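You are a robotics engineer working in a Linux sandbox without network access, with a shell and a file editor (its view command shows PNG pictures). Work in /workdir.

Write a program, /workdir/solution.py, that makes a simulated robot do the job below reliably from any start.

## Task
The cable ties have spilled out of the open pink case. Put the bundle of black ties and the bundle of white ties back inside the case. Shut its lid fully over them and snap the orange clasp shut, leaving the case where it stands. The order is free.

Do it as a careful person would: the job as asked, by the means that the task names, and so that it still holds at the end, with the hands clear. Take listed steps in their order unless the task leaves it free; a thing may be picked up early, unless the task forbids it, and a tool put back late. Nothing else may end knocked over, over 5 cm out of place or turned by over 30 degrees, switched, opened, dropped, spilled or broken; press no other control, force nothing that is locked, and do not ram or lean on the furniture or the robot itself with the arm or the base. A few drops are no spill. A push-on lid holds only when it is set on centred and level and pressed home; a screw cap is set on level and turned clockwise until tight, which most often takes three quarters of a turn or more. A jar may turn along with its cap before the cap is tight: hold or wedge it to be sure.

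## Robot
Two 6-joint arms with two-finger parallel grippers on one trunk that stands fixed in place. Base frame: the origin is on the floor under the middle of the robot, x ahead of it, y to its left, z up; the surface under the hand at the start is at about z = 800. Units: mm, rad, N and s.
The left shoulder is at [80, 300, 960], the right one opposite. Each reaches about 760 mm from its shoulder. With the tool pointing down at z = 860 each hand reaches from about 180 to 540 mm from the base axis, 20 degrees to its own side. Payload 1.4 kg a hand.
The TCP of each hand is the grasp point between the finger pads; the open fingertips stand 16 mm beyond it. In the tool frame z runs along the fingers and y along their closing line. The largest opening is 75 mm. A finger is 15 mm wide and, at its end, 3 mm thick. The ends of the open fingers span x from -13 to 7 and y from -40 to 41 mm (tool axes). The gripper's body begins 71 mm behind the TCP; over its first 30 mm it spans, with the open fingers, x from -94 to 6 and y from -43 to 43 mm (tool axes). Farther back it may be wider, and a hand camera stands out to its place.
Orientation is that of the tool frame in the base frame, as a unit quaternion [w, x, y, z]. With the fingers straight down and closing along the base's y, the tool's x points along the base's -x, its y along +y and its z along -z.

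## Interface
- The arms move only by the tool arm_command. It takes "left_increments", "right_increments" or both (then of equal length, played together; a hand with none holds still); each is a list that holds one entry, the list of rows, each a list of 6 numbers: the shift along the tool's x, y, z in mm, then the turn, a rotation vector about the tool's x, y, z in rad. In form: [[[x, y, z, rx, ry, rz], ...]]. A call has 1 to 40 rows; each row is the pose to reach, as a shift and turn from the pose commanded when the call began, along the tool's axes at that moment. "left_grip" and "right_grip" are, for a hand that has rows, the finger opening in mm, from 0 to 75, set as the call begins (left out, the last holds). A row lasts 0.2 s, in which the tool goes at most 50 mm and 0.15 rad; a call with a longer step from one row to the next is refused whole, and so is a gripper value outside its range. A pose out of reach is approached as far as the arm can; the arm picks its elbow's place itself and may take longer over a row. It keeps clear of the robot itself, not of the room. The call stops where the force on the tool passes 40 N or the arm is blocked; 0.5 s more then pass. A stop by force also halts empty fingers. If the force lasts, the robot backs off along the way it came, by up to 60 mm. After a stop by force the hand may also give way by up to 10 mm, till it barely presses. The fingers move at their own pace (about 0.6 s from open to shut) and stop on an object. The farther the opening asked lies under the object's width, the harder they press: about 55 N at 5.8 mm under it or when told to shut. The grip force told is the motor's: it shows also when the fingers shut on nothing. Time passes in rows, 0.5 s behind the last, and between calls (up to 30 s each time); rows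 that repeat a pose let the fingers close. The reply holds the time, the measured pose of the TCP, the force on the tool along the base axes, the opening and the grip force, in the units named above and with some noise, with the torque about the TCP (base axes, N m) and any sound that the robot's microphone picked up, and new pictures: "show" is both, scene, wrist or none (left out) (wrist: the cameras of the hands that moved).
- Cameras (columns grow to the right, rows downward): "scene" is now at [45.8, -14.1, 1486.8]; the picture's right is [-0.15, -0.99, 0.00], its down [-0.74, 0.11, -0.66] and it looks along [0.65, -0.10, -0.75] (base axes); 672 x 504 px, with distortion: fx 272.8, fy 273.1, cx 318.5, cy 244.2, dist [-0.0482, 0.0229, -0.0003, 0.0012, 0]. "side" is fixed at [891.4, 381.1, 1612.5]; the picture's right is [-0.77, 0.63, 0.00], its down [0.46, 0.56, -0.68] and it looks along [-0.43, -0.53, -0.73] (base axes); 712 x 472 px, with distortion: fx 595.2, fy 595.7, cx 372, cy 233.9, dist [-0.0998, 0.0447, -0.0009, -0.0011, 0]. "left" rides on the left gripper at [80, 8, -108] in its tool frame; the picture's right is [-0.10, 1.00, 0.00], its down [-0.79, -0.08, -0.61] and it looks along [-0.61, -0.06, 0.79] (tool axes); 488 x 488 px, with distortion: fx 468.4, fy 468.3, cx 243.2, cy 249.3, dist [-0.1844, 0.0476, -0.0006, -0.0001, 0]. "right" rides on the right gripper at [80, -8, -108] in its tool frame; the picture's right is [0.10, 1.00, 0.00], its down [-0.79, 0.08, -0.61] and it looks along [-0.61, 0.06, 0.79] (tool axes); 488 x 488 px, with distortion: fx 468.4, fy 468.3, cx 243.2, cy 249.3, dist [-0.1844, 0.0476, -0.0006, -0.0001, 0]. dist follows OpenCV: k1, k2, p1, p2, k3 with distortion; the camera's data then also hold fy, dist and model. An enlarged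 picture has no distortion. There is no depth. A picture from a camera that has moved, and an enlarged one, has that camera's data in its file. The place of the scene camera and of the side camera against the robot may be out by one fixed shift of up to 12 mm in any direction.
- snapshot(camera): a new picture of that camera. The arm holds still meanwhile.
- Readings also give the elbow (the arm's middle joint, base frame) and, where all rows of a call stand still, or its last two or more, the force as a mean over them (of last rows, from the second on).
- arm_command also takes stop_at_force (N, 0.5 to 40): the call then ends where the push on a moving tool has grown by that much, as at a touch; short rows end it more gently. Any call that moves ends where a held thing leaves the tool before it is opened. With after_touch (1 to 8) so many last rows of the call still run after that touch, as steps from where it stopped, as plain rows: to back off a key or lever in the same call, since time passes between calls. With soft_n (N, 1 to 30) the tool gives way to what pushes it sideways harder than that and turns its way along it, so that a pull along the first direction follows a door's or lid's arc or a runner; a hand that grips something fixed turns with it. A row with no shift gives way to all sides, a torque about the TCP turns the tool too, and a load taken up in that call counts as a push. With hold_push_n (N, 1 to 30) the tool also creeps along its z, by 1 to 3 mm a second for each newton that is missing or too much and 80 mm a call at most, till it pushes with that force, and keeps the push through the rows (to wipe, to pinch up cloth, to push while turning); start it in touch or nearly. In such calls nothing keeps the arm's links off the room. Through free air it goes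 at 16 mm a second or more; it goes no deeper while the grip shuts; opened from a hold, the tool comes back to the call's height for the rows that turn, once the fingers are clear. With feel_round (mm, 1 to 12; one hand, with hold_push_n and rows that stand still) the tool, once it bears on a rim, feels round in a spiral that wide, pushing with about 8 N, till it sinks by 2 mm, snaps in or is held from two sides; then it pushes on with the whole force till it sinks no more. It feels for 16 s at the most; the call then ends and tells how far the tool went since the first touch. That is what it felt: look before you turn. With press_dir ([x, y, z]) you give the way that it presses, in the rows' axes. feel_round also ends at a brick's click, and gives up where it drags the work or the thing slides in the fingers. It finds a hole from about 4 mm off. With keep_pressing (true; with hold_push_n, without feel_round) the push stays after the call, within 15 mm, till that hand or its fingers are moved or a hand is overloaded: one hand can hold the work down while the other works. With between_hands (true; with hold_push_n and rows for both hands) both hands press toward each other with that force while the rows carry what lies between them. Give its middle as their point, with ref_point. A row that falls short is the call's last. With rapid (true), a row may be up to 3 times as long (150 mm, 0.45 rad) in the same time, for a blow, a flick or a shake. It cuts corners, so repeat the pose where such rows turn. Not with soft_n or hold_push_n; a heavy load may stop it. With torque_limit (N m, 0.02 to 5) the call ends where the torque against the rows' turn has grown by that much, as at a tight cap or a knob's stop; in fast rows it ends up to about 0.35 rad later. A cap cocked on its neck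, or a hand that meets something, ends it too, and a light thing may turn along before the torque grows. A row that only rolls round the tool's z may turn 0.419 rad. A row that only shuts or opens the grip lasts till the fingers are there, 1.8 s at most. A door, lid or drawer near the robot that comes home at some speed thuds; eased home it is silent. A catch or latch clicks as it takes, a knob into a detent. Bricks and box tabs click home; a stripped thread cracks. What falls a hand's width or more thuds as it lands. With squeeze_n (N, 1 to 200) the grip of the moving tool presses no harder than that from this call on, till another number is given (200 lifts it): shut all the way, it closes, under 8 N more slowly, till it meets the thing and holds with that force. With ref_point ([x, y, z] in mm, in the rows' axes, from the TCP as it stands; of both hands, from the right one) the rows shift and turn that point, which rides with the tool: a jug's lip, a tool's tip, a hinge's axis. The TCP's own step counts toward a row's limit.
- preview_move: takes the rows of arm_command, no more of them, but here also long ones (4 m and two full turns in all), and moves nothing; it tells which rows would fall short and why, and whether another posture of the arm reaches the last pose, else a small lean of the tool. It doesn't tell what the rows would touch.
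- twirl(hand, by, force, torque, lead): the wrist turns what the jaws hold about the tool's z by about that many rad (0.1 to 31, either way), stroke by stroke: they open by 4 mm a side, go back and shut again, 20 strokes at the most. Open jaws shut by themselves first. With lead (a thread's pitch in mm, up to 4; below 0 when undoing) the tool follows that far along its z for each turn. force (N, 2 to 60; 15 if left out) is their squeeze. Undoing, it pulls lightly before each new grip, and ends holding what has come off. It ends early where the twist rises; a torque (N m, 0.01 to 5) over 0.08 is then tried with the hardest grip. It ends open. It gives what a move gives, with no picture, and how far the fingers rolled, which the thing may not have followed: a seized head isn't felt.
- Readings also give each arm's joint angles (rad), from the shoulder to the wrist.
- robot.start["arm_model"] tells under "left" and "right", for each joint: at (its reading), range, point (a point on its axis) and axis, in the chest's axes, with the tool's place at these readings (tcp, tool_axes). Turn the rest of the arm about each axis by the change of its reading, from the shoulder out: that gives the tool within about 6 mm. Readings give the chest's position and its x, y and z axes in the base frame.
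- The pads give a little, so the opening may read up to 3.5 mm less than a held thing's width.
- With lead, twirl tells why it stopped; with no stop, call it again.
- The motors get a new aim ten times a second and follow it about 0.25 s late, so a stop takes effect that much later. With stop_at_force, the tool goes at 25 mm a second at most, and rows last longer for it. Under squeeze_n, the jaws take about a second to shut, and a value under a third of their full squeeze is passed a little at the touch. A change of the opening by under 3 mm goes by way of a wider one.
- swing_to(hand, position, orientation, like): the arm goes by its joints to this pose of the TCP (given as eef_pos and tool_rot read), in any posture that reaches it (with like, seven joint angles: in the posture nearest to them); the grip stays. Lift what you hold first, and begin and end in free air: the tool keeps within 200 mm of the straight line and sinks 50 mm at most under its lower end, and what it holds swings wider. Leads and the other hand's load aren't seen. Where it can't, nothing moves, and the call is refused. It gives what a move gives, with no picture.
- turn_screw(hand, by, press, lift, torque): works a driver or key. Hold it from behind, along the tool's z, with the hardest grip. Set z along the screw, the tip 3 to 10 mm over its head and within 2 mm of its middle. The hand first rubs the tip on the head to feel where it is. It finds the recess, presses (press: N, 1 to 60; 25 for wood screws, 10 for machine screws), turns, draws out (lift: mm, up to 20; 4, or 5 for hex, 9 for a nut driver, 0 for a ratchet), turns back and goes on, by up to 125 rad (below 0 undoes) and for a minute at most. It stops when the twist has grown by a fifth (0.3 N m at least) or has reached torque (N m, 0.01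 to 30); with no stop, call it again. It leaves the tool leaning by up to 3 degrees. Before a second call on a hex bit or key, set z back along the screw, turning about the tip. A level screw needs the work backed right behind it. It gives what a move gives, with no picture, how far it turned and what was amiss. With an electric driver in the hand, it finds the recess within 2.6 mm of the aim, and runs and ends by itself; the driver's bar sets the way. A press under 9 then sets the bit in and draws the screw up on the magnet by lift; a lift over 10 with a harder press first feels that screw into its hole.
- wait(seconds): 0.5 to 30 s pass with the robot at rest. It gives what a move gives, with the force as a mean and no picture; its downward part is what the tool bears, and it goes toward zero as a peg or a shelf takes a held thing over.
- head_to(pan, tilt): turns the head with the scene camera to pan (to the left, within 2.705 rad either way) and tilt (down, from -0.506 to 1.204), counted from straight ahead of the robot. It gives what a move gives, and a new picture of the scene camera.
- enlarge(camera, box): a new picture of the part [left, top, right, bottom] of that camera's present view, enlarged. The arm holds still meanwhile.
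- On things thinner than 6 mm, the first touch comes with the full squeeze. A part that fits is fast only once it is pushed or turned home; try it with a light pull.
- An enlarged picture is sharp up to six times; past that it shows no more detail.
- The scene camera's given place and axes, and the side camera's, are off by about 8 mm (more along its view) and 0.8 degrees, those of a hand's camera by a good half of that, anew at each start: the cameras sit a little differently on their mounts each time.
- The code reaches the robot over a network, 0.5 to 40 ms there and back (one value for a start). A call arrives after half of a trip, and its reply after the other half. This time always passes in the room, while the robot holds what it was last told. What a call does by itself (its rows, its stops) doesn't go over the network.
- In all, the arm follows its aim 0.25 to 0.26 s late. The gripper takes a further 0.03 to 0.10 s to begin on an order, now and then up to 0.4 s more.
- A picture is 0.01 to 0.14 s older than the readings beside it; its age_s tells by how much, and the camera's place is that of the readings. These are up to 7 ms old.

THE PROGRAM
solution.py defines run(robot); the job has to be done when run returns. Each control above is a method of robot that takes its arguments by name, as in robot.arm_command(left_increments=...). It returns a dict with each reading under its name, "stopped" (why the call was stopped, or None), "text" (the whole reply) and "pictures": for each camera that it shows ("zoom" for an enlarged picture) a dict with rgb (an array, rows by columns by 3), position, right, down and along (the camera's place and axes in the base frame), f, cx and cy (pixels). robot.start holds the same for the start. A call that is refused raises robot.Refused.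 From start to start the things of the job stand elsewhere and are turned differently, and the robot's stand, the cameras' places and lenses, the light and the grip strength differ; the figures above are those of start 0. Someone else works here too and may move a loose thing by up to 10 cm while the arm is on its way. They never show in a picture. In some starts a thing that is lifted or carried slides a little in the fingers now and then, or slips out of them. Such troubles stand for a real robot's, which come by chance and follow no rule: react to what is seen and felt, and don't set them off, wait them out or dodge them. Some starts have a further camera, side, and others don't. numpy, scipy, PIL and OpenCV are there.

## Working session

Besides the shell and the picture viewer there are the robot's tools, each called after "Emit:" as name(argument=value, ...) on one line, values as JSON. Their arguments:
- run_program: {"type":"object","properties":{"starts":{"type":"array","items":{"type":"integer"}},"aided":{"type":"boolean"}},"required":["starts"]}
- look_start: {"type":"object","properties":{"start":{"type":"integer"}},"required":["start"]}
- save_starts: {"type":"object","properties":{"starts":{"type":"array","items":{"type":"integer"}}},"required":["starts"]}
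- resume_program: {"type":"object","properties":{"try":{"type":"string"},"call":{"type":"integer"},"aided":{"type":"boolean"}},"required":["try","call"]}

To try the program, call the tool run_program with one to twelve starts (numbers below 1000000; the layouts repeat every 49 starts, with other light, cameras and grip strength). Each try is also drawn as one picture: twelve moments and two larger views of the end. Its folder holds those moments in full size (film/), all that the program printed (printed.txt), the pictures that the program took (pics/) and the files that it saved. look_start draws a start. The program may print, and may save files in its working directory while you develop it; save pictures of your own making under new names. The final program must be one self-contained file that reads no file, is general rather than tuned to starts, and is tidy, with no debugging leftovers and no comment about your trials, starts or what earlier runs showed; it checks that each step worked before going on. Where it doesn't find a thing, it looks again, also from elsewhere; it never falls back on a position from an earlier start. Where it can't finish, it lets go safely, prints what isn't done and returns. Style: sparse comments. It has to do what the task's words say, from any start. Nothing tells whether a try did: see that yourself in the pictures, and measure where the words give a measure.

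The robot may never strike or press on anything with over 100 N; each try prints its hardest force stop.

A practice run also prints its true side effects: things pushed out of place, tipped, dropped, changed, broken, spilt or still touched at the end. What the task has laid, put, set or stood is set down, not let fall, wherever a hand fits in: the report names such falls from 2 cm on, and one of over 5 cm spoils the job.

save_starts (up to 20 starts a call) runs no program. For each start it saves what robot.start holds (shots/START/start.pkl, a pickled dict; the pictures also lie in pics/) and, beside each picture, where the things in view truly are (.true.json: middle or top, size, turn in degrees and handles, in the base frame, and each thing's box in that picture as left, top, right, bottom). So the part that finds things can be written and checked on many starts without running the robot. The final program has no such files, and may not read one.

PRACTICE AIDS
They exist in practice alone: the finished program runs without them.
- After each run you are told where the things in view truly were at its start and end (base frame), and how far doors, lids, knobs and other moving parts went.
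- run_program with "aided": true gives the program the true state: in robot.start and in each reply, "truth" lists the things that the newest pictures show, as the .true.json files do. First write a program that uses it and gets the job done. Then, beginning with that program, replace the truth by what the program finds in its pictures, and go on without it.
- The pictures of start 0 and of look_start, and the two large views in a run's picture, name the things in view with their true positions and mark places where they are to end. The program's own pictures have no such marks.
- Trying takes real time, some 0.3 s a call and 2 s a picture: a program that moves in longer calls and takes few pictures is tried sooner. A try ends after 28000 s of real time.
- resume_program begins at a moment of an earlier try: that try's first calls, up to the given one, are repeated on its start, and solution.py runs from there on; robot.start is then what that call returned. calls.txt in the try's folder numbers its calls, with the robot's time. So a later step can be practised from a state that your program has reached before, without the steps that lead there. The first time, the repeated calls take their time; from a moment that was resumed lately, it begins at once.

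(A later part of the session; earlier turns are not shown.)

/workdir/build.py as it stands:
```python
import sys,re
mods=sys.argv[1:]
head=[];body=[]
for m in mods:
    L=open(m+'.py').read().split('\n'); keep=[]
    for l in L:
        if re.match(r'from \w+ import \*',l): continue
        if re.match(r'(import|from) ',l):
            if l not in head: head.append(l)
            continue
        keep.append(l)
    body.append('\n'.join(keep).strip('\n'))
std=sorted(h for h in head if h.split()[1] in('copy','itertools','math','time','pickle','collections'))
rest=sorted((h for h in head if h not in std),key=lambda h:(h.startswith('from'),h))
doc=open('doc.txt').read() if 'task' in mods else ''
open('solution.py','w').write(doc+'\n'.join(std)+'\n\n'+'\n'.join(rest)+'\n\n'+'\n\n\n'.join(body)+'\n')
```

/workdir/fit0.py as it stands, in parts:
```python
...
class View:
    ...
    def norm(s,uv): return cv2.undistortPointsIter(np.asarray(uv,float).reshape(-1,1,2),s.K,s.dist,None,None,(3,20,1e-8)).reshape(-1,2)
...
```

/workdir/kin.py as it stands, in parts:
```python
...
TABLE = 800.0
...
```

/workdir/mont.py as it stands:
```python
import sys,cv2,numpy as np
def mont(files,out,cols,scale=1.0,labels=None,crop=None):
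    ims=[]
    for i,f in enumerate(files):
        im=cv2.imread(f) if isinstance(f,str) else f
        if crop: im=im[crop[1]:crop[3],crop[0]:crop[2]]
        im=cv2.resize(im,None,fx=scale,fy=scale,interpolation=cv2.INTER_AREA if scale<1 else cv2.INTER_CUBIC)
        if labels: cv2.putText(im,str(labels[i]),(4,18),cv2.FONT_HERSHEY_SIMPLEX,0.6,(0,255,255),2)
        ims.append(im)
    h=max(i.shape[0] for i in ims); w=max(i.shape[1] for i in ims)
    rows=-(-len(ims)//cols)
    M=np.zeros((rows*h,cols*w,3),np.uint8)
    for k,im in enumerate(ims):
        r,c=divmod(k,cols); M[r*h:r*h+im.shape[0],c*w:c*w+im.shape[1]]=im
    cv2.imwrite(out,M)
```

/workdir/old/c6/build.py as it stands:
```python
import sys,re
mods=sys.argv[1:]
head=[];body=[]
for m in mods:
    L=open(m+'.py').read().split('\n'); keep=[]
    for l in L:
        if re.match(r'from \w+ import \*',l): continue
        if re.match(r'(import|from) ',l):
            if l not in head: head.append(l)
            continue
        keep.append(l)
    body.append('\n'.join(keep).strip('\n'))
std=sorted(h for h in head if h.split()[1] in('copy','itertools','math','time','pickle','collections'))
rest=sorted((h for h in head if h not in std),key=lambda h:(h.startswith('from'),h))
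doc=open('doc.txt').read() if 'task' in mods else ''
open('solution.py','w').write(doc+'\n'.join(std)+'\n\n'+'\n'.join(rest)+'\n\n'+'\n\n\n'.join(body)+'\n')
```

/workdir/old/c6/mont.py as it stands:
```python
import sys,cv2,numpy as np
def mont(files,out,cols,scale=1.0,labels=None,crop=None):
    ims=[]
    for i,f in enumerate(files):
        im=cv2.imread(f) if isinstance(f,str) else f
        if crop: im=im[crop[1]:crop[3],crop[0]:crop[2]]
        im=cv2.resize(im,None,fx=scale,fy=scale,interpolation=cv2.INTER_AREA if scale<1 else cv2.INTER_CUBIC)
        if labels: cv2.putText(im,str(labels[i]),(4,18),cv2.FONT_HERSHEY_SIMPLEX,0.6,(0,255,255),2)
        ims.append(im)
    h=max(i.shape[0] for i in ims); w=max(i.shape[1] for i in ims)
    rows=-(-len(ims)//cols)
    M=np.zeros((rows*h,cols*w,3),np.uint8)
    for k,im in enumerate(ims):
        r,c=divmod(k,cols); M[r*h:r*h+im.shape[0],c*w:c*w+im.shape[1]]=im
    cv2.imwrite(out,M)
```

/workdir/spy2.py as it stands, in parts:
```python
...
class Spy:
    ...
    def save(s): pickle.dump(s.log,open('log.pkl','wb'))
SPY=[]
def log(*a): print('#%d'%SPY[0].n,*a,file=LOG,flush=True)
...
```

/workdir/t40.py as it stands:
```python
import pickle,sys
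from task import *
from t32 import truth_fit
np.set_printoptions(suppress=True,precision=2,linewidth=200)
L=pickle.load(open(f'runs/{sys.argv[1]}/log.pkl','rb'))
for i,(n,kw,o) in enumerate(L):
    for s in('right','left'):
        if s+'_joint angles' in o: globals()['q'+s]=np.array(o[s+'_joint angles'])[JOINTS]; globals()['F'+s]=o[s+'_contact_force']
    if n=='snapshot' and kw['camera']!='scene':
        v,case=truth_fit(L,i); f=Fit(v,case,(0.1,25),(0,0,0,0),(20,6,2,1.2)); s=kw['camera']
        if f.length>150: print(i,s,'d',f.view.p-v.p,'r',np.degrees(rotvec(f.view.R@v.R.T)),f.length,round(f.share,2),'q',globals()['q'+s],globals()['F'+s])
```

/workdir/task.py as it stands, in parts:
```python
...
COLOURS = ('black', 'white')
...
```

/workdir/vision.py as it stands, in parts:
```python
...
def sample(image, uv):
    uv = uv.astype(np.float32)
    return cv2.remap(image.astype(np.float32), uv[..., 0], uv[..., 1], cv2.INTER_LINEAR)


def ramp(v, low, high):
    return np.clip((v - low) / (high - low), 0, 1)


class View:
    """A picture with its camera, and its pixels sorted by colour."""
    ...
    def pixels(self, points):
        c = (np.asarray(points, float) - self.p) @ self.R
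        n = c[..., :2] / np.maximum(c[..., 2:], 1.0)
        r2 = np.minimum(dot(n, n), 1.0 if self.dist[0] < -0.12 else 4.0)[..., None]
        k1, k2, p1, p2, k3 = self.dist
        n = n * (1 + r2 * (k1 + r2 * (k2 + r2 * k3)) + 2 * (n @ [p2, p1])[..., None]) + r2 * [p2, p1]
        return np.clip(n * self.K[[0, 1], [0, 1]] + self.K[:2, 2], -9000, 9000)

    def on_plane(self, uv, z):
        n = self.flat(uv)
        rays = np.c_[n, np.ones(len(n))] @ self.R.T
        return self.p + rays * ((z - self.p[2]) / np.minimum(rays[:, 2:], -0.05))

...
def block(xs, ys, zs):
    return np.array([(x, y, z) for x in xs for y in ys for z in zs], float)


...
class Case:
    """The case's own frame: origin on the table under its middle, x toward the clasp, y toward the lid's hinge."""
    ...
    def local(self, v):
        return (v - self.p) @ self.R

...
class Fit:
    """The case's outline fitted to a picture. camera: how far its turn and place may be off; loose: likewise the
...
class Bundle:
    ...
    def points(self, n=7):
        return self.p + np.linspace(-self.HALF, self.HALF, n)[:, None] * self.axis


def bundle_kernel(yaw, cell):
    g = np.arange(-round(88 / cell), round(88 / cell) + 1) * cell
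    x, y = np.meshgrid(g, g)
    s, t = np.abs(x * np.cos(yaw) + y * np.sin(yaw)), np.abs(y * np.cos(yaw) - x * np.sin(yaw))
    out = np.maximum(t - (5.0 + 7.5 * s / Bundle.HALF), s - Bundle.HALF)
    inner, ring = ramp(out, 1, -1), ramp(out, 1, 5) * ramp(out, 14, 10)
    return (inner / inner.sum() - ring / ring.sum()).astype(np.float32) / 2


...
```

View /workdir/v/a.png

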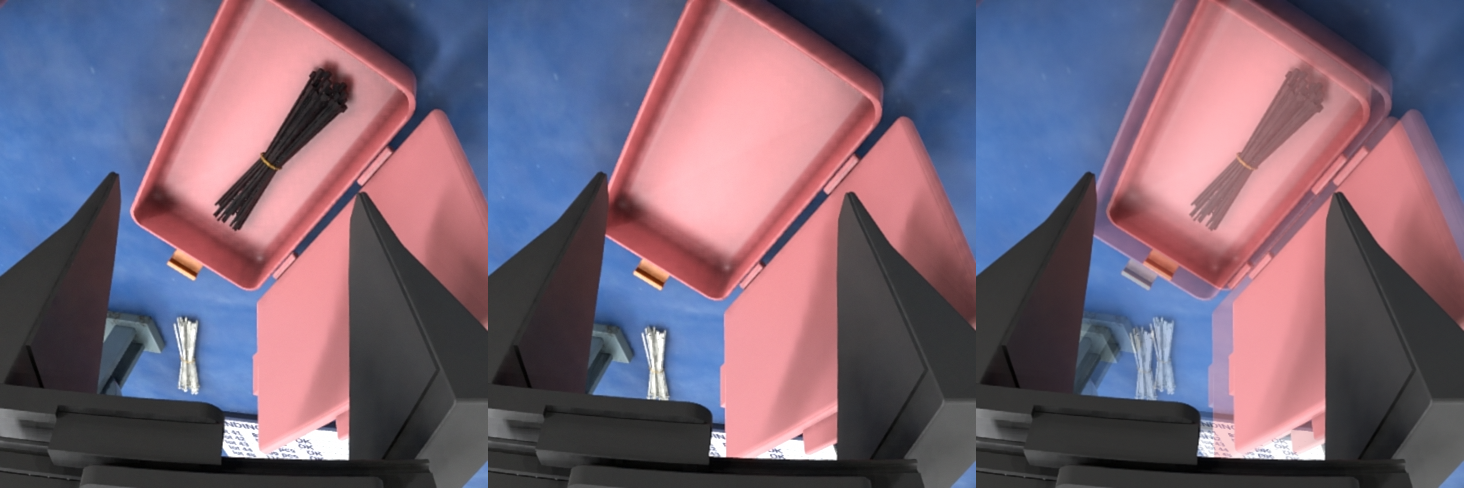

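```bash
cd /workdir; cat > exp12.py <<'EOF'
def run(robot):
    S=Spy(robot); SPY.append(S)
    try:
        def shot(): S.snapshot(camera='right')
        shot(); S.wait(seconds=1); shot(); S.wait(seconds=4); shot()
        for row in ([0,0,-20,0,0,0],[20,0,0,0,0,0],[0,0,0,0,0.14,0],[0,0,0,0.14,0,0],[0,0,0,-0.14,0,0],[0,0,-45,0,-0.14,0]):
            S.arm_command(right_increments=[[row,[0]*6]]); shot()
    finally: S.save()
EOF
python3 build.py kin vision arm world plan task spy2 exp12
```

```text
(no output)
```

Emit:
resume_program(try="026_start13", call=28, aided=true)

```text
start 13: the program ran to its end; ended at 67 s after 17 calls; force stops 0; side effects: none; picture: runs/029_start13/film.png
truly, at the start (base frame, mm): black cable tie bundle middle [417.0, 90.0, 806.0], turned -143.0 degrees; pink case middle [586.0, -164.0, 818.0], turned 51.0 degrees; white cable tie bundle middle [716.0, 82.0, 806.0], turned 74.0 degrees; pink case lid middle [523.0, -111.0, 889.0], turned to 110.0 degrees (shut 0.0, open 110.0); orange case clasp middle [657.0, -77.0, 815.0], turned to 70.0 degrees (shut 0.0, open 70.0); wound stator middle [420.0, -329.0, 824.0], turned 178.0 degrees; wound stator middle [464.0, -330.0, 861.0], turned -92.0 degrees; green pen middle [375.0, 292.0, 804.0], turned -110.0 degrees; wound stator middle [508.0, -329.0, 898.0], turned 179.0 degrees; wound stator middle [419.0, -421.0, 861.0], turned -88.0 degrees; wound stator middle [508.0, -330.0, 824.0], turned -89.0 degrees; wound stator middle [375.0, -422.0, 824.0], turned 179.0 degrees; wound stator middle [463.0, -422.0, 898.0], turned -180.0 degrees; wound stator middle [463.0, -422.0, 824.0], turned 179.0 degrees; wound stator middle [552.0, -329.0, 861.0],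 turned 179.0 degrees; wound stator middle [507.0, -423.0, 861.0], turned 178.0 degrees
truly, at the end (base frame, mm): black cable tie bundle middle [579.0, -154.0, 810.0], turned -132.0 degrees; pink case middle [586.0, -164.0, 818.0], turned 51.0 degrees; white cable tie bundle middle [716.0, 82.0, 806.0], turned 74.0 degrees; pink case lid middle [523.0, -111.0, 889.0], turned to 110.0 degrees (shut 0.0, open 110.0); orange case clasp middle [657.0, -77.0, 815.0], turned to 70.0 degrees (shut 0.0, open 70.0); wound stator middle [552.0, -331.0, 935.0], turned 180.0 degrees; wound stator middle [508.0, -329.0, 898.0], turned 179.0 degrees; wound stator middle [596.0, -329.0, 898.0], turned -88.0 degrees; wound stator middle [552.0, -329.0, 861.0], turned 179.0 degrees; wound stator middle [464.0, -330.0, 861.0], turned -92.0 degrees; wound stator middle [640.0, -330.0, 935.0], turned -179.0 degrees; wound stator middle [508.0, -330.0, 824.0], turned -89.0 degrees; wound stator middle [596.0, -329.0, 824.0], turned -90.0 degrees; wound stator middle [640.0, -329.0, 861.0], turned -179.0 degrees; wound stator middle [420.0, -329.0, 824.0], turned 178.0 degrees; wound stator middle [507.0, -421.0, 935.0], turned 179.0 degrees
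truly, parts that move: pink case lid turns from 0 (shut) to 110 (open) degrees: 110 at the start, 110 to 110 on the way, 110 at the end; orange case clasp turns from 0 (shut) to 70 (open) degrees: 70 at the start, 70 to 70 on the way, 70 at the end; black-grip vice lever turns from 0 (shut) to 100 (open) degrees: 0 at the start, 0 to 0 on the way, 0 at the end
```

```bash
cd /workdir; OMP_NUM_THREADS=1 python3 t40.py 029_start13; head -36 runs/029_start13/calls.txt | tail -12; head -36 runs/026_start13/calls.txt | tail -12;
```

```text
1 right d [11.93  2.38 12.2 ] r [-2.5   2.34  1.52] 900 0.91 q [ 0.27  0.55  1.24  1.    1.61 -0.98] [7.7, 1.5, 2.0]
3 right d [8.29 1.2  4.61] r [-2.95  4.18  1.64] 896 0.95 q [ 0.27  0.56  1.24  1.    1.61 -0.99] [4.8, 1.8, 1.9]
5 right d [8.27 1.23 4.65] r [-2.97  4.19  1.63] 908 0.95 q [ 0.27  0.55  1.24  1.    1.61 -0.99] [5.7, 1.5, 1.4]
7 right d [7.79 1.25 4.99] r [-3.02  4.06  1.59] 912 0.95 q [ 0.27  0.54  1.24  1.    1.61 -0.99] [-0.6, 0.4, 0.2]
9 right d [8.11 1.2  5.18] r [-3.01  4.02  1.63] 948 0.94 q [ 0.26  0.53  1.25  0.99  1.61 -0.99] [-5.9, -2.4, -1.6]
11 right d [8.56 2.96 4.28] r [-3.01  4.3   1.89] 908 0.94 q [ 0.28  0.56  1.24  1.    1.63 -0.98] [9.1, 2.4, 2.0]
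13 right d [8.07 3.74 5.88] r [-3.18  4.    1.79] 968 0.95 q [ 0.28  0.53  1.26  0.99  1.63 -0.99] [-8.3, -2.0, -2.4]
15 right d [8.84 0.34 3.48] r [-2.75  4.35  1.72] 844 0.94 q [ 0.27  0.56  1.25  1.    1.62 -0.99] [10.4, 2.9, 2.7]
17 right d [8.27 0.45 5.29] r [-2.94  4.12  1.59] 928 0.95 q [ 0.27  0.53  1.26  0.99  1.62 -0.99] [-8.3, -3.5, -4.0]
25 50.2 s arm_command
26 51.3 s arm_command
27 52.9 s arm_command
28 55.0 s arm_command
29 55.1 s snapshot
30 56.6 s wait
31 56.7 s snapshot
32 61.2 s wait
33 61.2 s snapshot
34 62.2 s arm_command
35 62.2 s snapshot
36 63.2 s arm_command
25 49.8 s arm_command
26 51.0 s arm_command
27 52.5 s arm_command
28 54.7 s arm_command
29 54.7 s snapshot
30 63.0 s arm_command
31 64.1 s head_to
32 64.1 s enlarge
33 73.2 s arm_command
34 73.2 s snapshot
35 77.7 s arm_command
36 78.8 s head_to
```

```bash
cd /workdir; python3 - <<'EOF'
import pickle,numpy as np,cv2
from mont import mont
ims=[];lab=[]
for r,I in(('026_start13',[18]),('026_start42',[18,59]),('026_start23',[21,42]),('026_start1',[21,10,28])):
    L=pickle.load(open(f'runs/{r}/log.pkl','rb'))
    for i in I: ims.append(L[i][2]['pictures']['right']['rgb'][...,::-1]); lab.append(r[9:]+' #%d'%i)
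mont(ims,'v/a.png',4,0.8,lab)
EOF
```

```text
(no output)
```

View /workdir/v/a.png

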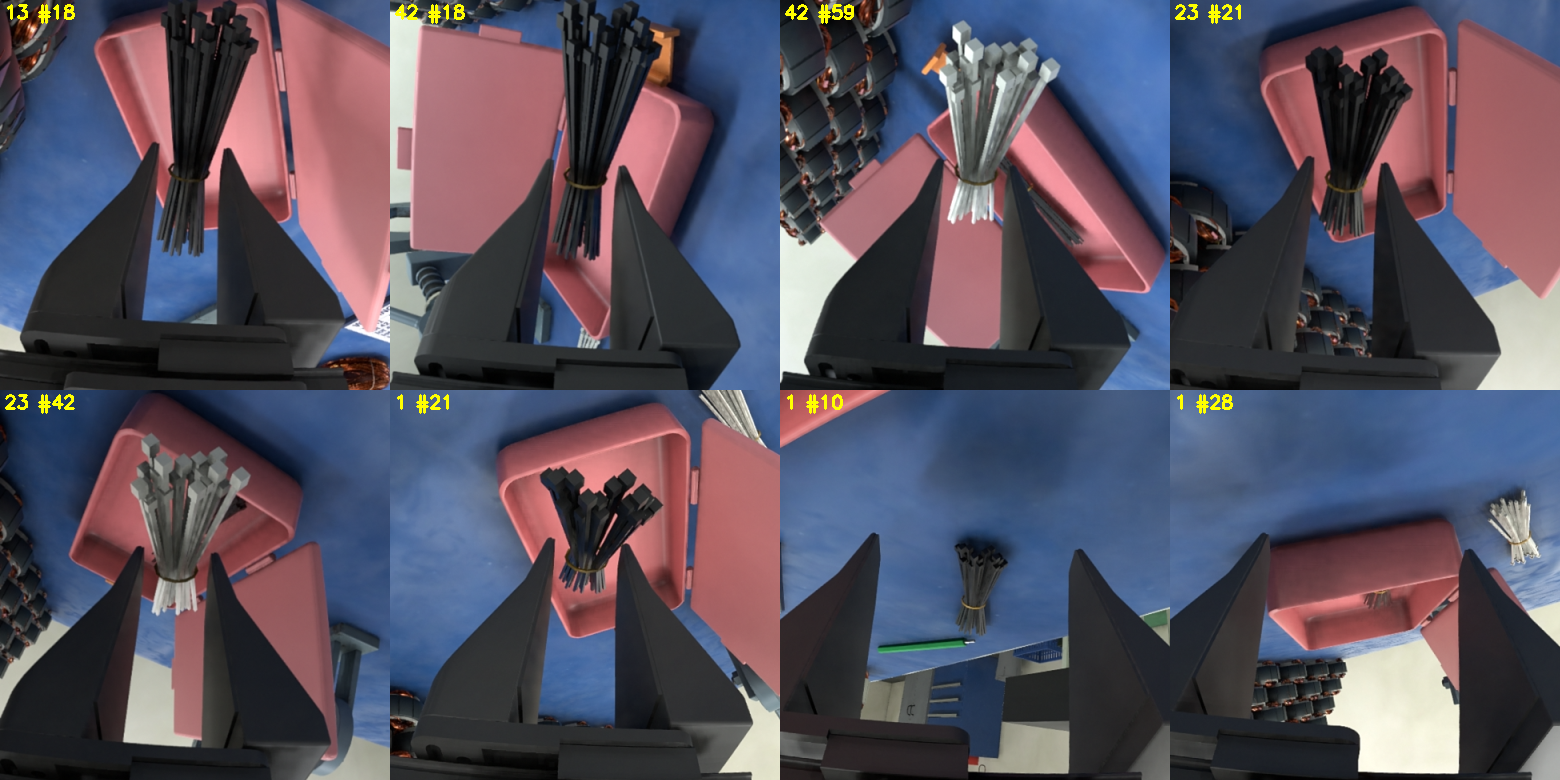

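```bash
cd /workdir; python3 - <<'EOF'
s=open('vision.py').read()
a=s.index('def bundle_kernel')
s=s[:a]+'''def bundle_kernels(yaw, cell):
    """Weights for the bundle itself and for the strips on its two sides."""
    g = np.arange(-round(88 / cell), round(88 / cell) + 1) * cell
    x, y = np.meshgrid(g, g)
    s, t = np.abs(x * np.cos(yaw) + y * np.sin(yaw)), y * np.cos(yaw) - x * np.sin(yaw)
    out = np.maximum(np.abs(t) - (5.0 + 7.5 * s / Bundle.HALF), s - Bundle.HALF)
    ring = ramp(out, 1, 5) * ramp(out, 14, 10)
    return [(k / k.sum()).astype(np.float32) for k in (ramp(out, 1, -1), ring * (t > 0), ring * (t < 0))]


def find_bundle(view, colour, centre, radius, z=TABLE + 6, allowed=None):
    """The best match within radius of centre for a level bundle of that colour at height z on coloured ground."""
    grey = ramp(view.blueness, 0.19, 0.11) * ramp(np.abs(view.redness), 0.11, 0.07) * ramp(view.yellowness, 0.2, 0.1)
    like = grey * (ramp(view.light, 0.75, 0.5) if colour == 'black' else ramp(view.light, 0.85, 1.15))
    evidence = np.dstack([2 * like - 1, 1 - 2 * grey]) * (view.hidden == 0)[..., None]

    def match(middle, reach, cell, yaws, allowed=None):
        n, rim = int(reach / cell), round(88 / cell)
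        g = np.arange(-n - rim, n + rim + 1) * cell
        grid = np.stack([*np.meshgrid(g + middle[0], g + middle[1]), np.full((len(g),) * 2, z)], -1)
        blur = 0.4 * cell * view.K[0, 0] / np.linalg.norm(np.r_[middle[:2], z] - view.p)
        ties, ground = cv2.split(sample(cv2.GaussianBlur(evidence, (0, 0), blur), view.pixels(grid)))
        grid = grid[rim:-rim, rim:-rim]
        parts = np.array([[cv2.matchTemplate(top, kernel, cv2.TM_CCORR) for top, kernel
                           in zip((ties, ground, ground), bundle_kernels(yaw, cell))] for yaw in yaws])
        scores = 0.5 * parts[:, 0] + WA * parts[:, 1:].min(1) + (0.5-WA) * parts[:, 1:].max(1)
        if allowed:
            scores[:, ~allowed(grid)] = -1
        k, i, j = np.unravel_index(scores.argmax(), scores.shape)
        return Bundle(grid[i, j], yaws[k], scores.max())

    rough = match(centre, radius, 3.0, np.radians(np.arange(0, 180, 6)), allowed)
    return match(rough.p, 9, 1.0, rough.yaw + np.radians(np.arange(-6, 6.1, 1)))
WA=0.4
'''
open('vision.py','w').write(s)
EOF
cat > t41.py <<'EOF'
import pickle,sys,glob,os,time
from task import *
import vision
np.set_printoptions(suppress=True,precision=2,linewidth=200)
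rows=[]
for f in sorted(glob.glob('runs/*/log.pkl')):
    if not eval(sys.argv[1]): continue
    L=pickle.load(open(f,'rb')); T={}; seen=set()
    for i,(n,kw,o) in enumerate(L):
        if not isinstance(o,dict): continue
        for t in o.get('truth',[]): T[t['name']]=t
        if n not in('enlarge','snapshot') or 'pink case' not in T: continue
        cam,pic=list(o['pictures'].items())[0]
        key=(cam,)+tuple((np.array(pic['position'])/15).round())+tuple(tuple(T.get(c+' cable tie bundle',{}).get('centre',())) for c in COLOURS)
        if key in seen or cam in('scene','side'): continue
        seen.add(key); v=View(pic); c=T['pink case']
        case=Case(c['centre'],np.radians(c['yaw']),np.radians(T['pink case lid']['now']),np.radians(T.get('orange case clasp',{'now':70})['now']))
        if case.lid<1: continue
        fit=Fit(v,case,(0.1,25) if cam!='zoom' else (0.012,9),(0,0,0,0),(20,6,2,1.2))
        if fit.good: v=fit.view
        now={t['name'] for t in o['truth']}
        if cam!='zoom':
            centre=v.on_plane([243,220],806)[0]; rad=120
            if v.R[2,2]>-0.55: continue
        else: centre=np.array([540.,0]); rad=330
        for col in COLOURS:
            t=T.get(col+' cable tie bundle'); p=np.array(t['centre']) if t else np.zeros(3)
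            if p[2]>830: continue
            out='%s %3d %s %s'%(f[5:-8],i,cam,col)
            inside=(np.abs(case.local(p)[:2])<[95,55]).all()
            b=find_bundle(v,col,p,20,z=p[2]) if t and t['name'] in now and np.abs(p[:2]-centre[:2]).max()<rad else None
            g=find_bundle(v,col,centre,rad,allowed=lambda g:(np.linalg.norm(g[...,:2]-p[:2],axis=-1)>70)&(g[...,0]>230))
            print(out,'true %.2f %s'%(b.score,'in' if inside else 'out') if b else 'true - -','false %.2f'%g.score,g.p[:2].round(),flush=True)
EOF
(OMP_NUM_THREADS=1 python3 t41.py "'026' in f" > v/o1.txt &  OMP_NUM_THREADS=1 timeout 500 python3 t41.py "'026' not in f and '028' not in f" > v/o2.txt; wait); cat v/o1.txt v/o2.txt | wc -l; cat v/o1.txt v/o2.txt | sort -k9,9 -g -r | head -12; echo; cat v/o1.txt v/o2.txt | grep -v "true -" | sort -k6,6 -g | head -40
```

```text
80
026_start13  29 right black true 0.59 in false 0.49 [ 739. -117.]
026_start42  78 right black true - - false 0.43 [ 299. -276.]
026_start42  85 right black true - - false 0.40 [ 305. -273.]
026_start23  99 right white true 0.86 in false 0.39 [ 701. -243.]
026_start23  84 right white true 0.86 in false 0.39 [ 700. -244.]
026_start23  60 left white true 0.86 in false 0.39 [ 747. -179.]
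026_start23  79 right white true 0.87 in false 0.38 [ 703. -246.]
026_start13  29 right white true - - false 0.38 [695.  16.]
026_start13  32 zoom black true 0.02 in false 0.37 [ 252. -268.]
026_start13   4 zoom black true 0.77 out false 0.37 [ 252. -268.]
026_start13  32 zoom white true 0.71 out false 0.36 [714. 272.]
026_start13   4 zoom white true 0.71 out false 0.36 [714. 272.]

026_start13  32 zoom black true 0.02 in false 0.37 [ 252. -268.]
026_start23  56 zoom black true 0.12 in false 0.11 [ 600. -262.]
026_start1  63 right white true 0.16 out false 0.17 [489. 145.]
026_start23  99 right black true 0.16 in false 0.27 [ 661. -338.]
026_start1   8 right white true 0.18 out false 0.16 [491. 145.]
026_start23  84 right black true 0.21 in false 0.22 [ 688. -119.]
026_start23  79 right black true 0.25 in false 0.23 [ 688. -119.]
026_start42  71 zoom black true 0.29 in false 0.24 [ 707. -213.]
026_start1  31 zoom white true 0.34 out false 0.33 [685. 324.]
026_start1   4 zoom white true 0.35 out false 0.33 [685. 325.]
026_start23  60 left black true 0.44 in false 0.20 [ 708. -203.]
026_start42  68 right black true 0.48 in false 0.32 [796. -90.]
026_start1  63 right black true 0.57 in false 0.25 [683. 151.]
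026_start13  29 right black true 0.59 in false 0.49 [ 739. -117.]
026_start42  32 zoom black true 0.63 in false 0.25 [ 712. -212.]
026_start42  48 zoom black true 0.63 in false 0.25 [ 712. -212.]
026_start1  31 zoom black true 0.64 in false 0.31 [527.  75.]
026_start42  26 right black true 0.67 in false 0.26 [ 717. -202.]
026_start13   4 zoom white true 0.71 out false 0.36 [714. 272.]
026_start13  32 zoom white true 0.71 out false 0.36 [714. 272.]
026_start23   4 zoom white true 0.71 out false 0.31 [635. 135.]
026_start42  71 zoom white true 0.71 in false 0.34 [ 656. -182.]
026_start1   4 zoom black true 0.73 out false 0.25 [415. 132.]
026_start13  10 right black true 0.75 out false 0.35 [418. 209.]
026_start13   4 zoom black true 0.77 out false 0.37 [ 252. -268.]
026_start23   4 zoom black true 0.78 out false 0.26 [382. -84.]
026_start23  10 right black true 0.78 out false 0.35 [296. -45.]
026_start42   4 zoom black true 0.79 out false 0.32 [387.  -4.]
026_start42  48 zoom white true 0.82 out false 0.33 [687. 273.]
026_start42  68 right white true 0.82 in false 0.30 [ 646. -173.]
026_start23  56 zoom white true 0.83 in false 0.35 [ 700. -245.]
026_start42  38 left white true 0.83 out false 0.31 [749. 128.]
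026_start42   4 zoom white true 0.84 out false 0.34 [685. 273.]
026_start42  32 zoom white true 0.85 out false 0.33 [687. 273.]
026_start23  60 left white true 0.86 in false 0.39 [ 747. -179.]
026_start23  84 right white true 0.86 in false 0.39 [ 700. -244.]
026_start23  99 right white true 0.86 in false 0.39 [ 701. -243.]
026_start23  79 right white true 0.87 in false 0.38 [ 703. -246.]
026_start23  31 right white true 0.88 out false 0.28 [ 496. -173.]
026_start42  10 right black true 0.92 out false 0.35 [432. 112.]Traceback (most recent call last):
  File "/workdir/t41.py", line 9, in <module>
    for i,(n,kw,o) in enumerate(L):
          ^^^^^^^^
ValueError: too many values to unpack (expected 3)
```

```bash
cd /workdir; sed -i 's/    for i,(n,kw,o) in enumerate(L):/    for i,l in enumerate(L):\n        n,kw,o=l[0],l[1],l[-1]/' t41.py; cat > t42.py <<'EOF'
import pickle,sys,glob,json
from task import *
np.set_printoptions(suppress=True,precision=2,linewidth=200)
for s in sorted(int(d.split('/')[1]) for d in glob.glob('shots/*')):
    try: st=pickle.load(open(f'shots/{s}/start.pkl','rb'))
    except Exception: continue
    T={t['name']:t for t in json.load(open(glob.glob(f'shots/{s}/pics/*scene.true.json')[0]))['things']}
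    v=View(st['pictures']['scene'])
    for col in COLOURS:
        t=T.get(col+' cable tie bundle'); p=np.array(t['centre']) if t else np.zeros(3)
        b=find_bundle(v,col,p,30) if t else None
        g=find_bundle(v,col,np.array([540.,0]),330,allowed=lambda g:(np.linalg.norm(g[...,:2]-p[:2],axis=-1)>80)&(g[...,0]>230))
        print('shot',s,'scene',col,'true %.2f out'%b.score if b else 'true - -','false %.2f'%g.score,g.p[:2].round(),p[:2],flush=True)
EOF
(OMP_NUM_THREADS=1 python3 t42.py > v/o1.txt &  OMP_NUM_THREADS=1 timeout 500 python3 t41.py "'026' not in f and '028' not in f" > v/o2.txt; wait); cat v/o1.txt v/o2.txt | wc -l; cat v/o1.txt v/o2.txt | sort -k9,9 -g -r | head -12; echo; cat v/o1.txt v/o2.txt | grep -v "true -" | sort -k6,6 -g | head -50
```

```text
104
shot 16 scene white true 0.85 out false 0.49 [851. -62.] [631. 236.]
shot 43 scene white true 0.67 out false 0.48 [798. -88.] [732. -56.]
shot 0 scene white true 0.86 out false 0.45 [ 825. -133.] [589. -25.]
shot 11 scene white true 0.83 out false 0.44 [ 696. -223.] [636.  41.]
shot 49 scene white true 0.89 out false 0.43 [ 807. -138.] [589. -25.]
shot 4 scene white true 0.81 out false 0.43 [ 731. -162.] [574. 127.]
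shot 8 scene white true 0.87 out false 0.41 [ 731. -142.] [532. 119.]
shot 44 scene white true 0.56 out false 0.41 [845. -82.] [647.   5.]
shot 35 scene white true 0.81 out false 0.41 [794. -95.] [610.  66.]
shot 3 scene white true 0.88 out false 0.41 [594. -20.] [693. 112.]
shot 21 scene white true 0.85 out false 0.41 [573. 122.] [646. 122.]
shot 67 scene white true 0.89 out false 0.40 [ 804. -298.] [521. -39.]

shot 24 scene black true 0.30 out false 0.19 [463. -58.] [387. 140.]
shot 50 scene white true 0.37 out false 0.37 [710. 163.] [591. 147.]
shot 1 scene white true 0.39 out false 0.40 [733. 163.] [591. 147.]
shot 32 scene black true 0.41 out false 0.18 [ 241. -320.] [348.  35.]
shot 41 scene black true 0.44 out false 0.35 [ 460. -128.] [410.  73.]
shot 29 scene white true 0.46 out false 0.36 [775. -39.] [623. 266.]
shot 10 scene black true 0.47 out false 0.25 [ 433. -282.] [365.  11.]
shot 24 scene white true 0.47 out false 0.39 [660. 113.] [590. 131.]
shot 36 scene black true 0.47 out false 0.32 [ 746. -317.] [465.  74.]
shot 35 scene black true 0.50 out false 0.27 [447.  21.] [375.  19.]
shot 31 scene black true 0.51 out false 0.23 [ 253. -310.] [445. 206.]
shot 39 scene black true 0.53 out false 0.23 [420. 292.] [417.  64.]
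shot 47 scene black true 0.53 out false 0.21 [ 397. -310.] [354. 138.]
shot 32 scene white true 0.54 out false 0.33 [632. -91.] [702. -54.]
shot 28 scene black true 0.56 out false 0.16 [ 282. -256.] [298.  90.]
shot 44 scene white true 0.56 out false 0.41 [845. -82.] [647.   5.]
shot 33 scene black true 0.59 out false 0.27 [507. -81.] [502.  -7.]
shot 34 scene black true 0.59 out false 0.28 [306. -33.] [307.  38.]
shot 43 scene black true 0.60 out false 0.31 [388.  88.] [324.  48.]
shot 13 scene black true 0.61 out false 0.24 [433. 292.] [417.  90.]
shot 17 scene black true 0.61 out false 0.25 [471. 120.] [405.  91.]
shot 11 scene black true 0.62 out false 0.26 [465. 156.] [394. 136.]
shot 2 scene black true 0.62 out false 0.28 [339. -90.] [344. -11.]
shot 48 scene black true 0.62 out false 0.28 [422. 255.] [361. 199.]
shot 23 scene white true 0.63 out false 0.27 [641. 151.] [480. -93.]
shot 3 scene black true 0.63 out false 0.25 [368. 153.] [388.  84.]
shot 20 scene black true 0.64 out false 0.21 [ 421. -281.] [360.  64.]
shot 38 scene black true 0.64 out false 0.21 [428. 245.] [374. 176.]
shot 4 scene black true 0.64 out false 0.25 [ 417. -294.] [414.  81.]
shot 5 scene black true 0.64 out false 0.28 [489.  77.] [423. 109.]
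shot 51 scene black true 0.64 out false 0.30 [344. -93.] [344. -11.]
shot 27 scene black true 0.65 out false 0.29 [434. 273.] [368.   5.]
shot 34 scene white true 0.65 out false 0.31 [ 641. -174.] [650. -30.]
shot 50 scene black true 0.65 out false 0.29 [324. 256.] [377. 193.]
shot 36 scene white true 0.66 out false 0.25 [668. 313.] [696. 135.]
shot 46 scene black true 0.66 out false 0.23 [411. 278.] [372.  24.]
shot 30 scene black true 0.67 out false 0.26 [428. 289.] [306.  -2.]
shot 40 scene white true 0.67 out false 0.40 [ 755. -127.] [647. -34.]
shot 43 scene white true 0.67 out false 0.48 [798. -88.] [732. -56.]
shot 67 scene black true 0.67 out false 0.30 [451. 306.] [409.  36.]
shot 21 scene black true 0.68 out false 0.31 [ 233. -334.] [380. 215.]
shot 22 scene black true 0.68 out false 0.29 [ 758. -321.] [453.  84.]
shot 44 scene black true 0.68 out false 0.27 [423. 308.] [361.   3.]
shot 9 scene black true 0.68 out false 0.27 [421.  -5.] [462.  54.]
shot 1 scene black true 0.69 out false 0.27 [334. 255.] [377. 193.]
shot 12 scene black true 0.69 out false 0.27 [442. 303.] [309. -65.]
shot 37 scene black true 0.69 out false 0.30 [364. -24.] [337.  42.]
shot 40 scene black true 0.69 out false 0.31 [ 372. -144.] [328. -88.]
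shot 47 scene white true 0.69 out false 0.32 [690. 219.] [629.  35.]
shot 7 scene black true 0.69 out false 0.29 [438. 134.] [366. 132.]Traceback (most recent call last):
  File "/workdir/t41.py", line 14, in <module>
    cam,pic=list(o['pictures'].items())[0]
                 ~^^^^^^^^^^^^
KeyError: 'pictures'
```

```bash
cd /workdir; cat > t43.py <<'EOF'
import pickle,sys,glob,json
from task import *
from mont import mont
ims=[];lab=[]
for s,col in eval(sys.argv[1]):
    st=pickle.load(open(f'shots/{s}/start.pkl','rb'))
    T={t['name']:t for t in json.load(open(glob.glob(f'shots/{s}/pics/*scene.true.json')[0]))['things']}
    v=View(st['pictures']['scene']); b=find_bundle(v,col,np.array(T[col+' cable tie bundle']['centre']),30)
    u=v.pixels(b.p).astype(int); sl=np.s_[u[1]-35:u[1]+35,u[0]-35:u[0]+35]
    grey = ramp(v.blueness, 0.19, 0.11) * ramp(np.abs(v.redness), 0.11, 0.07) * ramp(v.yellowness, 0.2, 0.1)
    like = grey * (ramp(v.light, 0.75, 0.5) if col == 'black' else ramp(v.light, 0.85, 1.15))
    ims.append(np.concatenate([st['pictures']['scene']['rgb'][sl][...,::-1],np.dstack([grey*255,like*255,like*255])[sl].astype(np.uint8)])); lab.append('%d %.2f'%(s,b.score))
    q=v.pixels(b.points(9)).round().astype(int); print(s,v.rgb[q[:,1],q[:,0]].mean(0).round(),v.blueness[q[:,1],q[:,0]].round(2),v.light[q[:,1],q[:,0]].mean().round(2),'table',np.median(v.blueness[sl]).round(2),np.median(v.rgb[sl].reshape(-1,3),0).round())
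mont(ims,'v/a.png',8,2.8,lab)
EOF
python3 t43.py "[(s,'black') for s in (24,32,41,10,36,35,31,39)]"
```

```text
24 [41. 44. 49.] [ 0.17  0.01 -0.   -0.01 -0.1  -0.    0.    0.    0.11] 0.47 table 0.15 [ 81. 102. 134.]
32 [46. 47. 52.] [ 0.15 -0.01 -0.01 -0.01 -0.14 -0.02 -0.01  0.01  0.13] 0.43 table 0.16 [ 91. 116. 155.]
41 [54. 56. 60.] [ 0.16  0.07 -0.01  0.03 -0.14  0.01 -0.    0.02  0.11] 0.47 table 0.16 [102. 130. 177.]
10 [34. 40. 47.] [ 0.07  0.05  0.09  0.07 -0.09  0.06  0.08  0.13  0.2 ] 0.46 table 0.22 [ 65.  94. 138.]
36 [46. 48. 55.] [ 0.17 -0.01 -0.01 -0.02 -0.06  0.01 -0.01  0.03  0.12] 0.45 table 0.16 [ 93. 116. 159.]
35 [48. 52. 57.] [-0.02  0.01  0.02  0.04 -0.07  0.03  0.04  0.09  0.21] 0.46 table 0.18 [ 91. 119. 169.]
31 [47. 51. 56.] [ 0.12  0.01  0.01 -0.01 -0.06  0.02  0.01  0.05  0.15] 0.5 table 0.18 [ 81. 107. 144.]
39 [46. 51. 57.] [ 0.16  0.01  0.01  0.03 -0.01  0.02  0.02  0.01  0.16] 0.57 table 0.19 [ 73.  97. 135.]
```

View /workdir/v/a.png

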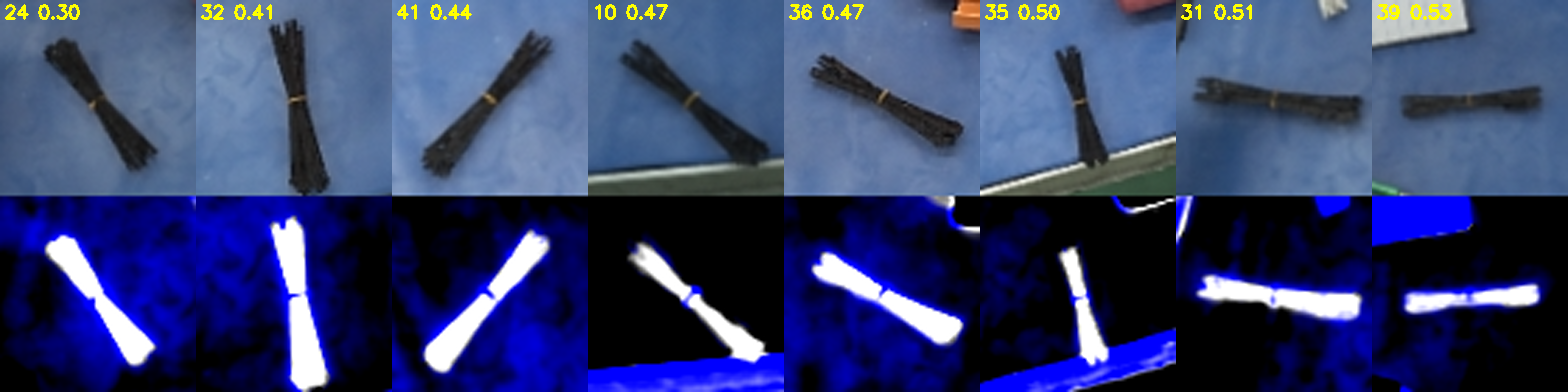

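```bash
cd /workdir; cat > t44.py <<'EOF'
import pickle,sys,glob,json
from task import *
np.set_printoptions(suppress=True,precision=3,linewidth=200)
R=[]
for s in sorted(int(d.split('/')[1]) for d in glob.glob('shots/*')):
    try: st=pickle.load(open(f'shots/{s}/start.pkl','rb'))
    except Exception: continue
    T={t['name']:t for t in json.load(open(glob.glob(f'shots/{s}/pics/*scene.true.json')[0]))['things']}
    v=View(st['pictures']['scene'])
    g=block(np.arange(340,800,4),np.arange(-200,200,4),(800,)); uv=v.pixels(g)[None]
    m=cv2.erode(((v.blueness>0.07)&(v.light>0.6)).astype(np.uint8),np.ones((5,5),np.uint8))
    ok=sample(m,uv)[0]>0.99; b=sample(v.blueness,uv)[0][ok]
    bk=[t for n,t in T.items() if 'book' in n]
    w=np.median(sample(v.blueness,v.pixels(np.array(bk[0]['centre'])+block(range(-30,30,5),range(-30,30,5),(0,)))[None])) if bk else np.nan
    R.append([s,*np.percentile(b,[0.5,5,50,95]),w])
R=np.array(R); print(R[np.argsort(R[:,1])][:12]); print(np.nanmin(R,0),np.nanmax(R,0))
EOF
python3 t44.py
```

```text
[[14.     0.082  0.194  0.258  0.295  0.025]
 [38.     0.088  0.192  0.262  0.293    nan]
 [49.     0.103  0.173  0.234  0.279    nan]
 [47.     0.105  0.181  0.253  0.298  0.043]
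 [20.     0.12   0.187  0.25   0.291    nan]
 [36.     0.126  0.147  0.19   0.233    nan]
 [23.     0.127  0.145  0.202  0.241    nan]
 [41.     0.129  0.147  0.207  0.255  0.004]
 [ 3.     0.129  0.195  0.263  0.298  0.048]
 [19.     0.13   0.194  0.252  0.294    nan]
 [24.     0.13   0.146  0.209  0.251    nan]
 [ 2.     0.13   0.149  0.208  0.252    nan]]
[ 0.     0.082  0.145  0.19   0.233 -0.004] [67.     0.195  0.223  0.268  0.316  0.048]
```

```bash
cd /workdir; python3 - <<'EOF'
s=open('vision.py').read()
old=s[s.index("    grey = ramp(view.blueness, 0.19"):s.index("    def match(middle")]
new='''    plain = ramp(np.abs(view.redness), 0.11, 0.07) * ramp(view.yellowness, 0.2, 0.1)
    tone = ramp(view.light, 0.75, 0.5) if colour == 'black' else ramp(view.light, 0.85, 1.15)
    like, grey = plain * tone * ramp(view.blueness, 0.19, 0.11), plain * ramp(view.blueness, 0.14, 0.09)
    evidence = np.dstack([2 * like - 1, 1 - 2 * np.maximum(like, grey)]) * (view.hidden == 0)[..., None]

'''
s=s.replace(old,new).replace("WA * parts[:, 1:].min(1) + (0.5-WA) *","0.4 * parts[:, 1:].min(1) + 0.1 *").replace("WA=0.4\n","")
open('vision.py','w').write(s)
EOF
sed -i "s/if n not in('enlarge','snapshot') or/if n not in('enlarge','snapshot') or 'pictures' not in o or/" t41.py
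(OMP_NUM_THREADS=1 python3 t42.py > v/o1.txt &  OMP_NUM_THREADS=1 timeout 500 python3 t41.py "'028' not in f" > v/o2.txt; wait); cat v/o1.txt v/o2.txt | wc -l; cat v/o1.txt v/o2.txt | sort -k9,9 -g -r | head -12; echo; cat v/o1.txt v/o2.txt | grep -v "true -" | sort -k6,6 -g | head -50
```

```text
292
026_start13  29 right black true 0.59 in false 0.51 [ 739. -118.]
shot 43 scene white true 0.71 out false 0.50 [798. -88.] [732. -56.]
029_start13   1 right black true 0.40 in false 0.50 [ 733. -120.]
shot 16 scene white true 0.88 out false 0.49 [851. -62.] [631. 236.]
026_start13  10 right black true 0.90 out false 0.46 [450. 137.]
shot 0 scene white true 0.90 out false 0.45 [ 828. -136.] [589. -25.]
shot 49 scene white true 0.91 out false 0.44 [ 808. -139.] [589. -25.]
shot 4 scene white true 0.84 out false 0.44 [ 731. -162.] [574. 127.]
shot 11 scene white true 0.85 out false 0.44 [ 698. -222.] [636.  41.]
026_start42  78 right black true - - false 0.43 [ 299. -276.]
019_start29  24 zoom black true 0.80 out false 0.43 [ 251. -282.]
019_start29   4 zoom black true 0.86 out false 0.43 [ 251. -282.]

026_start13  32 zoom black true 0.02 in false 0.37 [ 252. -268.]
026_start23  56 zoom black true 0.12 in false 0.11 [ 603. -262.]
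026_start23  99 right black true 0.16 in false 0.27 [ 661. -338.]
026_start1  63 right white true 0.20 out false 0.20 [490. 149.]
026_start1   8 right white true 0.21 out false 0.20 [491. 146.]
026_start23  84 right black true 0.21 in false 0.23 [ 688. -119.]
026_start23  79 right black true 0.25 in false 0.23 [ 688. -119.]
019_start29  76 left black true 0.29 in false 0.24 [423. -24.]
026_start42  71 zoom black true 0.29 in false 0.24 [ 707. -213.]
019_start29  53 left black true 0.30 in false 0.18 [550. 101.]
015_start1   4 zoom white true 0.35 out false 0.36 [685. 325.]
026_start1   4 zoom white true 0.36 out false 0.37 [685. 325.]
026_start1  31 zoom white true 0.36 out false 0.37 [685. 325.]
029_start13   1 right black true 0.40 in false 0.50 [ 733. -120.]
shot 1 scene white true 0.42 out false 0.40 [735. 162.] [591. 147.]
shot 50 scene white true 0.42 out false 0.38 [710. 163.] [591. 147.]
026_start23  60 left black true 0.44 in false 0.20 [ 708. -203.]
019_start28  40 right black true 0.46 in false 0.30 [492. -54.]
026_start42  68 right black true 0.48 in false 0.33 [796. -90.]
shot 10 scene black true 0.48 out false 0.26 [ 435. -284.] [365.  11.]
shot 29 scene white true 0.48 out false 0.36 [775. -40.] [623. 266.]
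019_start28  43 left black true 0.54 in false 0.32 [ 353. -210.]
021_start32   4 zoom white true 0.57 out false 0.33 [686. 203.]
026_start1  63 right black true 0.57 in false 0.25 [683. 151.]
shot 24 scene white true 0.58 out false 0.36 [665. 306.] [590. 131.]
shot 35 scene black true 0.58 out false 0.31 [447.  23.] [375.  19.]
019_start28  45 left black true 0.59 in false 0.28 [ 545. -208.]
026_start13  29 right black true 0.59 in false 0.51 [ 739. -118.]
026_start42  32 zoom black true 0.63 in false 0.25 [ 712. -212.]
026_start42  48 zoom black true 0.63 in false 0.25 [ 712. -212.]
shot 32 scene white true 0.63 out false 0.34 [631. -90.] [702. -54.]
shot 43 scene black true 0.63 out false 0.34 [390.  89.] [324.  48.]
026_start1  31 zoom black true 0.64 in false 0.32 [526.  75.]
shot 11 scene black true 0.64 out false 0.28 [465. 156.] [394. 136.]
shot 48 scene black true 0.64 out false 0.34 [423. 255.] [361. 199.]
shot 17 scene black true 0.65 out false 0.28 [471. 120.] [405.  91.]
shot 44 scene white true 0.65 out false 0.42 [846. -82.] [647.   5.]
026_start42  26 right black true 0.67 in false 0.26 [ 717. -202.]
016_start47  26 right black true 0.69 in false 0.37 [452.   2.]
shot 22 scene black true 0.69 out false 0.29 [ 758. -321.] [453.  84.]
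shot 67 scene black true 0.69 out false 0.30 [451. 307.] [409.  36.]
shot 13 scene black true 0.70 out false 0.30 [363.  45.] [417.  90.]
020_start47   4 zoom white true 0.71 out false 0.39 [685. 239.]
026_start42  71 zoom white true 0.71 in false 0.37 [681. 273.]
shot 29 scene black true 0.71 out false 0.36 [ 249. -312.] [391. 233.]
shot 3 scene black true 0.71 out false 0.30 [369. 153.] [388.  84.]
shot 33 scene black true 0.71 out false 0.30 [508. -80.] [502.  -7.]
shot 38 scene black true 0.71 out false 0.24 [ 239. -321.] [374. 176.]
shot 43 scene white true 0.71 out false 0.50 [798. -88.] [732. -56.]
016_start47   4 zoom white true 0.72 out false 0.39 [685. 239.]
```

```bash
cd /workdir; cat > t45.py <<'EOF'
import pickle,sys
from task import *
from mont import mont
np.set_printoptions(suppress=True,precision=2,linewidth=200)
ims=[];lab=[]
for run,i in eval(sys.argv[1]):
    L=pickle.load(open(f'runs/{run}/log.pkl','rb')); T={}
    for l in L[:i+1]:
        for t in l[-1].get('truth',[]): T[t['name']]=t
    pic=list(L[i][-1]['pictures'].values())[0]; v=View(pic); c=T['pink case']
    case=Case(c['centre'],np.radians(c['yaw']),np.radians(T['pink case lid']['now']))
    v=Fit(v,case,(0.1,25),(0,0,0,0),(20,6,2,1.2)).view
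    t=T['black cable tie bundle']; b=Bundle(t['centre'],np.radians(t['yaw']))
    q=v.pixels(b.points(9)[1:-1]).round().astype(int).clip(0,487); I=q[:,1],q[:,0]
    print(run,i,v.rgb[I].mean(0).round(),'red',v.redness[I],'light',v.light[I])
    plain = ramp(np.abs(v.redness), 0.11, 0.07) * ramp(v.yellowness, 0.2, 0.1)
    like=plain*ramp(v.light, 0.75, 0.5)*ramp(v.blueness, 0.19, 0.11)
    ims.append(np.concatenate([pic['rgb'][...,::-1],np.dstack([like*255]*3).astype(np.uint8)])); lab.append('%s %d'%(run,i))
mont(ims,'v/a.png',6,0.53,lab)
EOF
python3 t45.py "[('026_start13',29),('026_start23',29),('019_start29',53),('019_start28',40),('026_start42',68),('026_start23',60)]"
```

```text
026_start13 29 [49. 43. 44.] red [0.03 0.03 0.04 0.07 0.04 0.03 0.03] light [0.39 0.45 0.47 0.43 0.38 0.35 0.32]
026_start23 29 [45. 38. 40.] red [0.07 0.05 0.07 0.02 0.05 0.03 0.03] light [0.53 0.6  0.59 0.55 0.6  0.48 0.52]
019_start29 53 [51. 45. 56.] red [ 0.06  0.1  -0.03  0.04  0.03  0.05  0.05] light [0.35 0.2  0.61 0.59 0.56 0.56 0.53]
019_start28 40 [52. 49. 52.] red [ 0.01  0.01  0.03  0.06  0.01  0.01 -0.  ] light [0.46 0.51 0.42 0.52 0.52 0.48 0.46]
026_start42 68 [39. 37. 39.] red [ 0.04  0.07  0.    0.01 -0.   -0.    0.01] light [0.59 0.32 0.43 0.42 0.38 0.35 0.32]
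026_start23 60 [34. 28. 29.] red [0.1  0.07 0.04 0.05 0.07 0.03 0.04] light [0.34 0.31 0.37 0.31 0.33 0.33 0.37]
```

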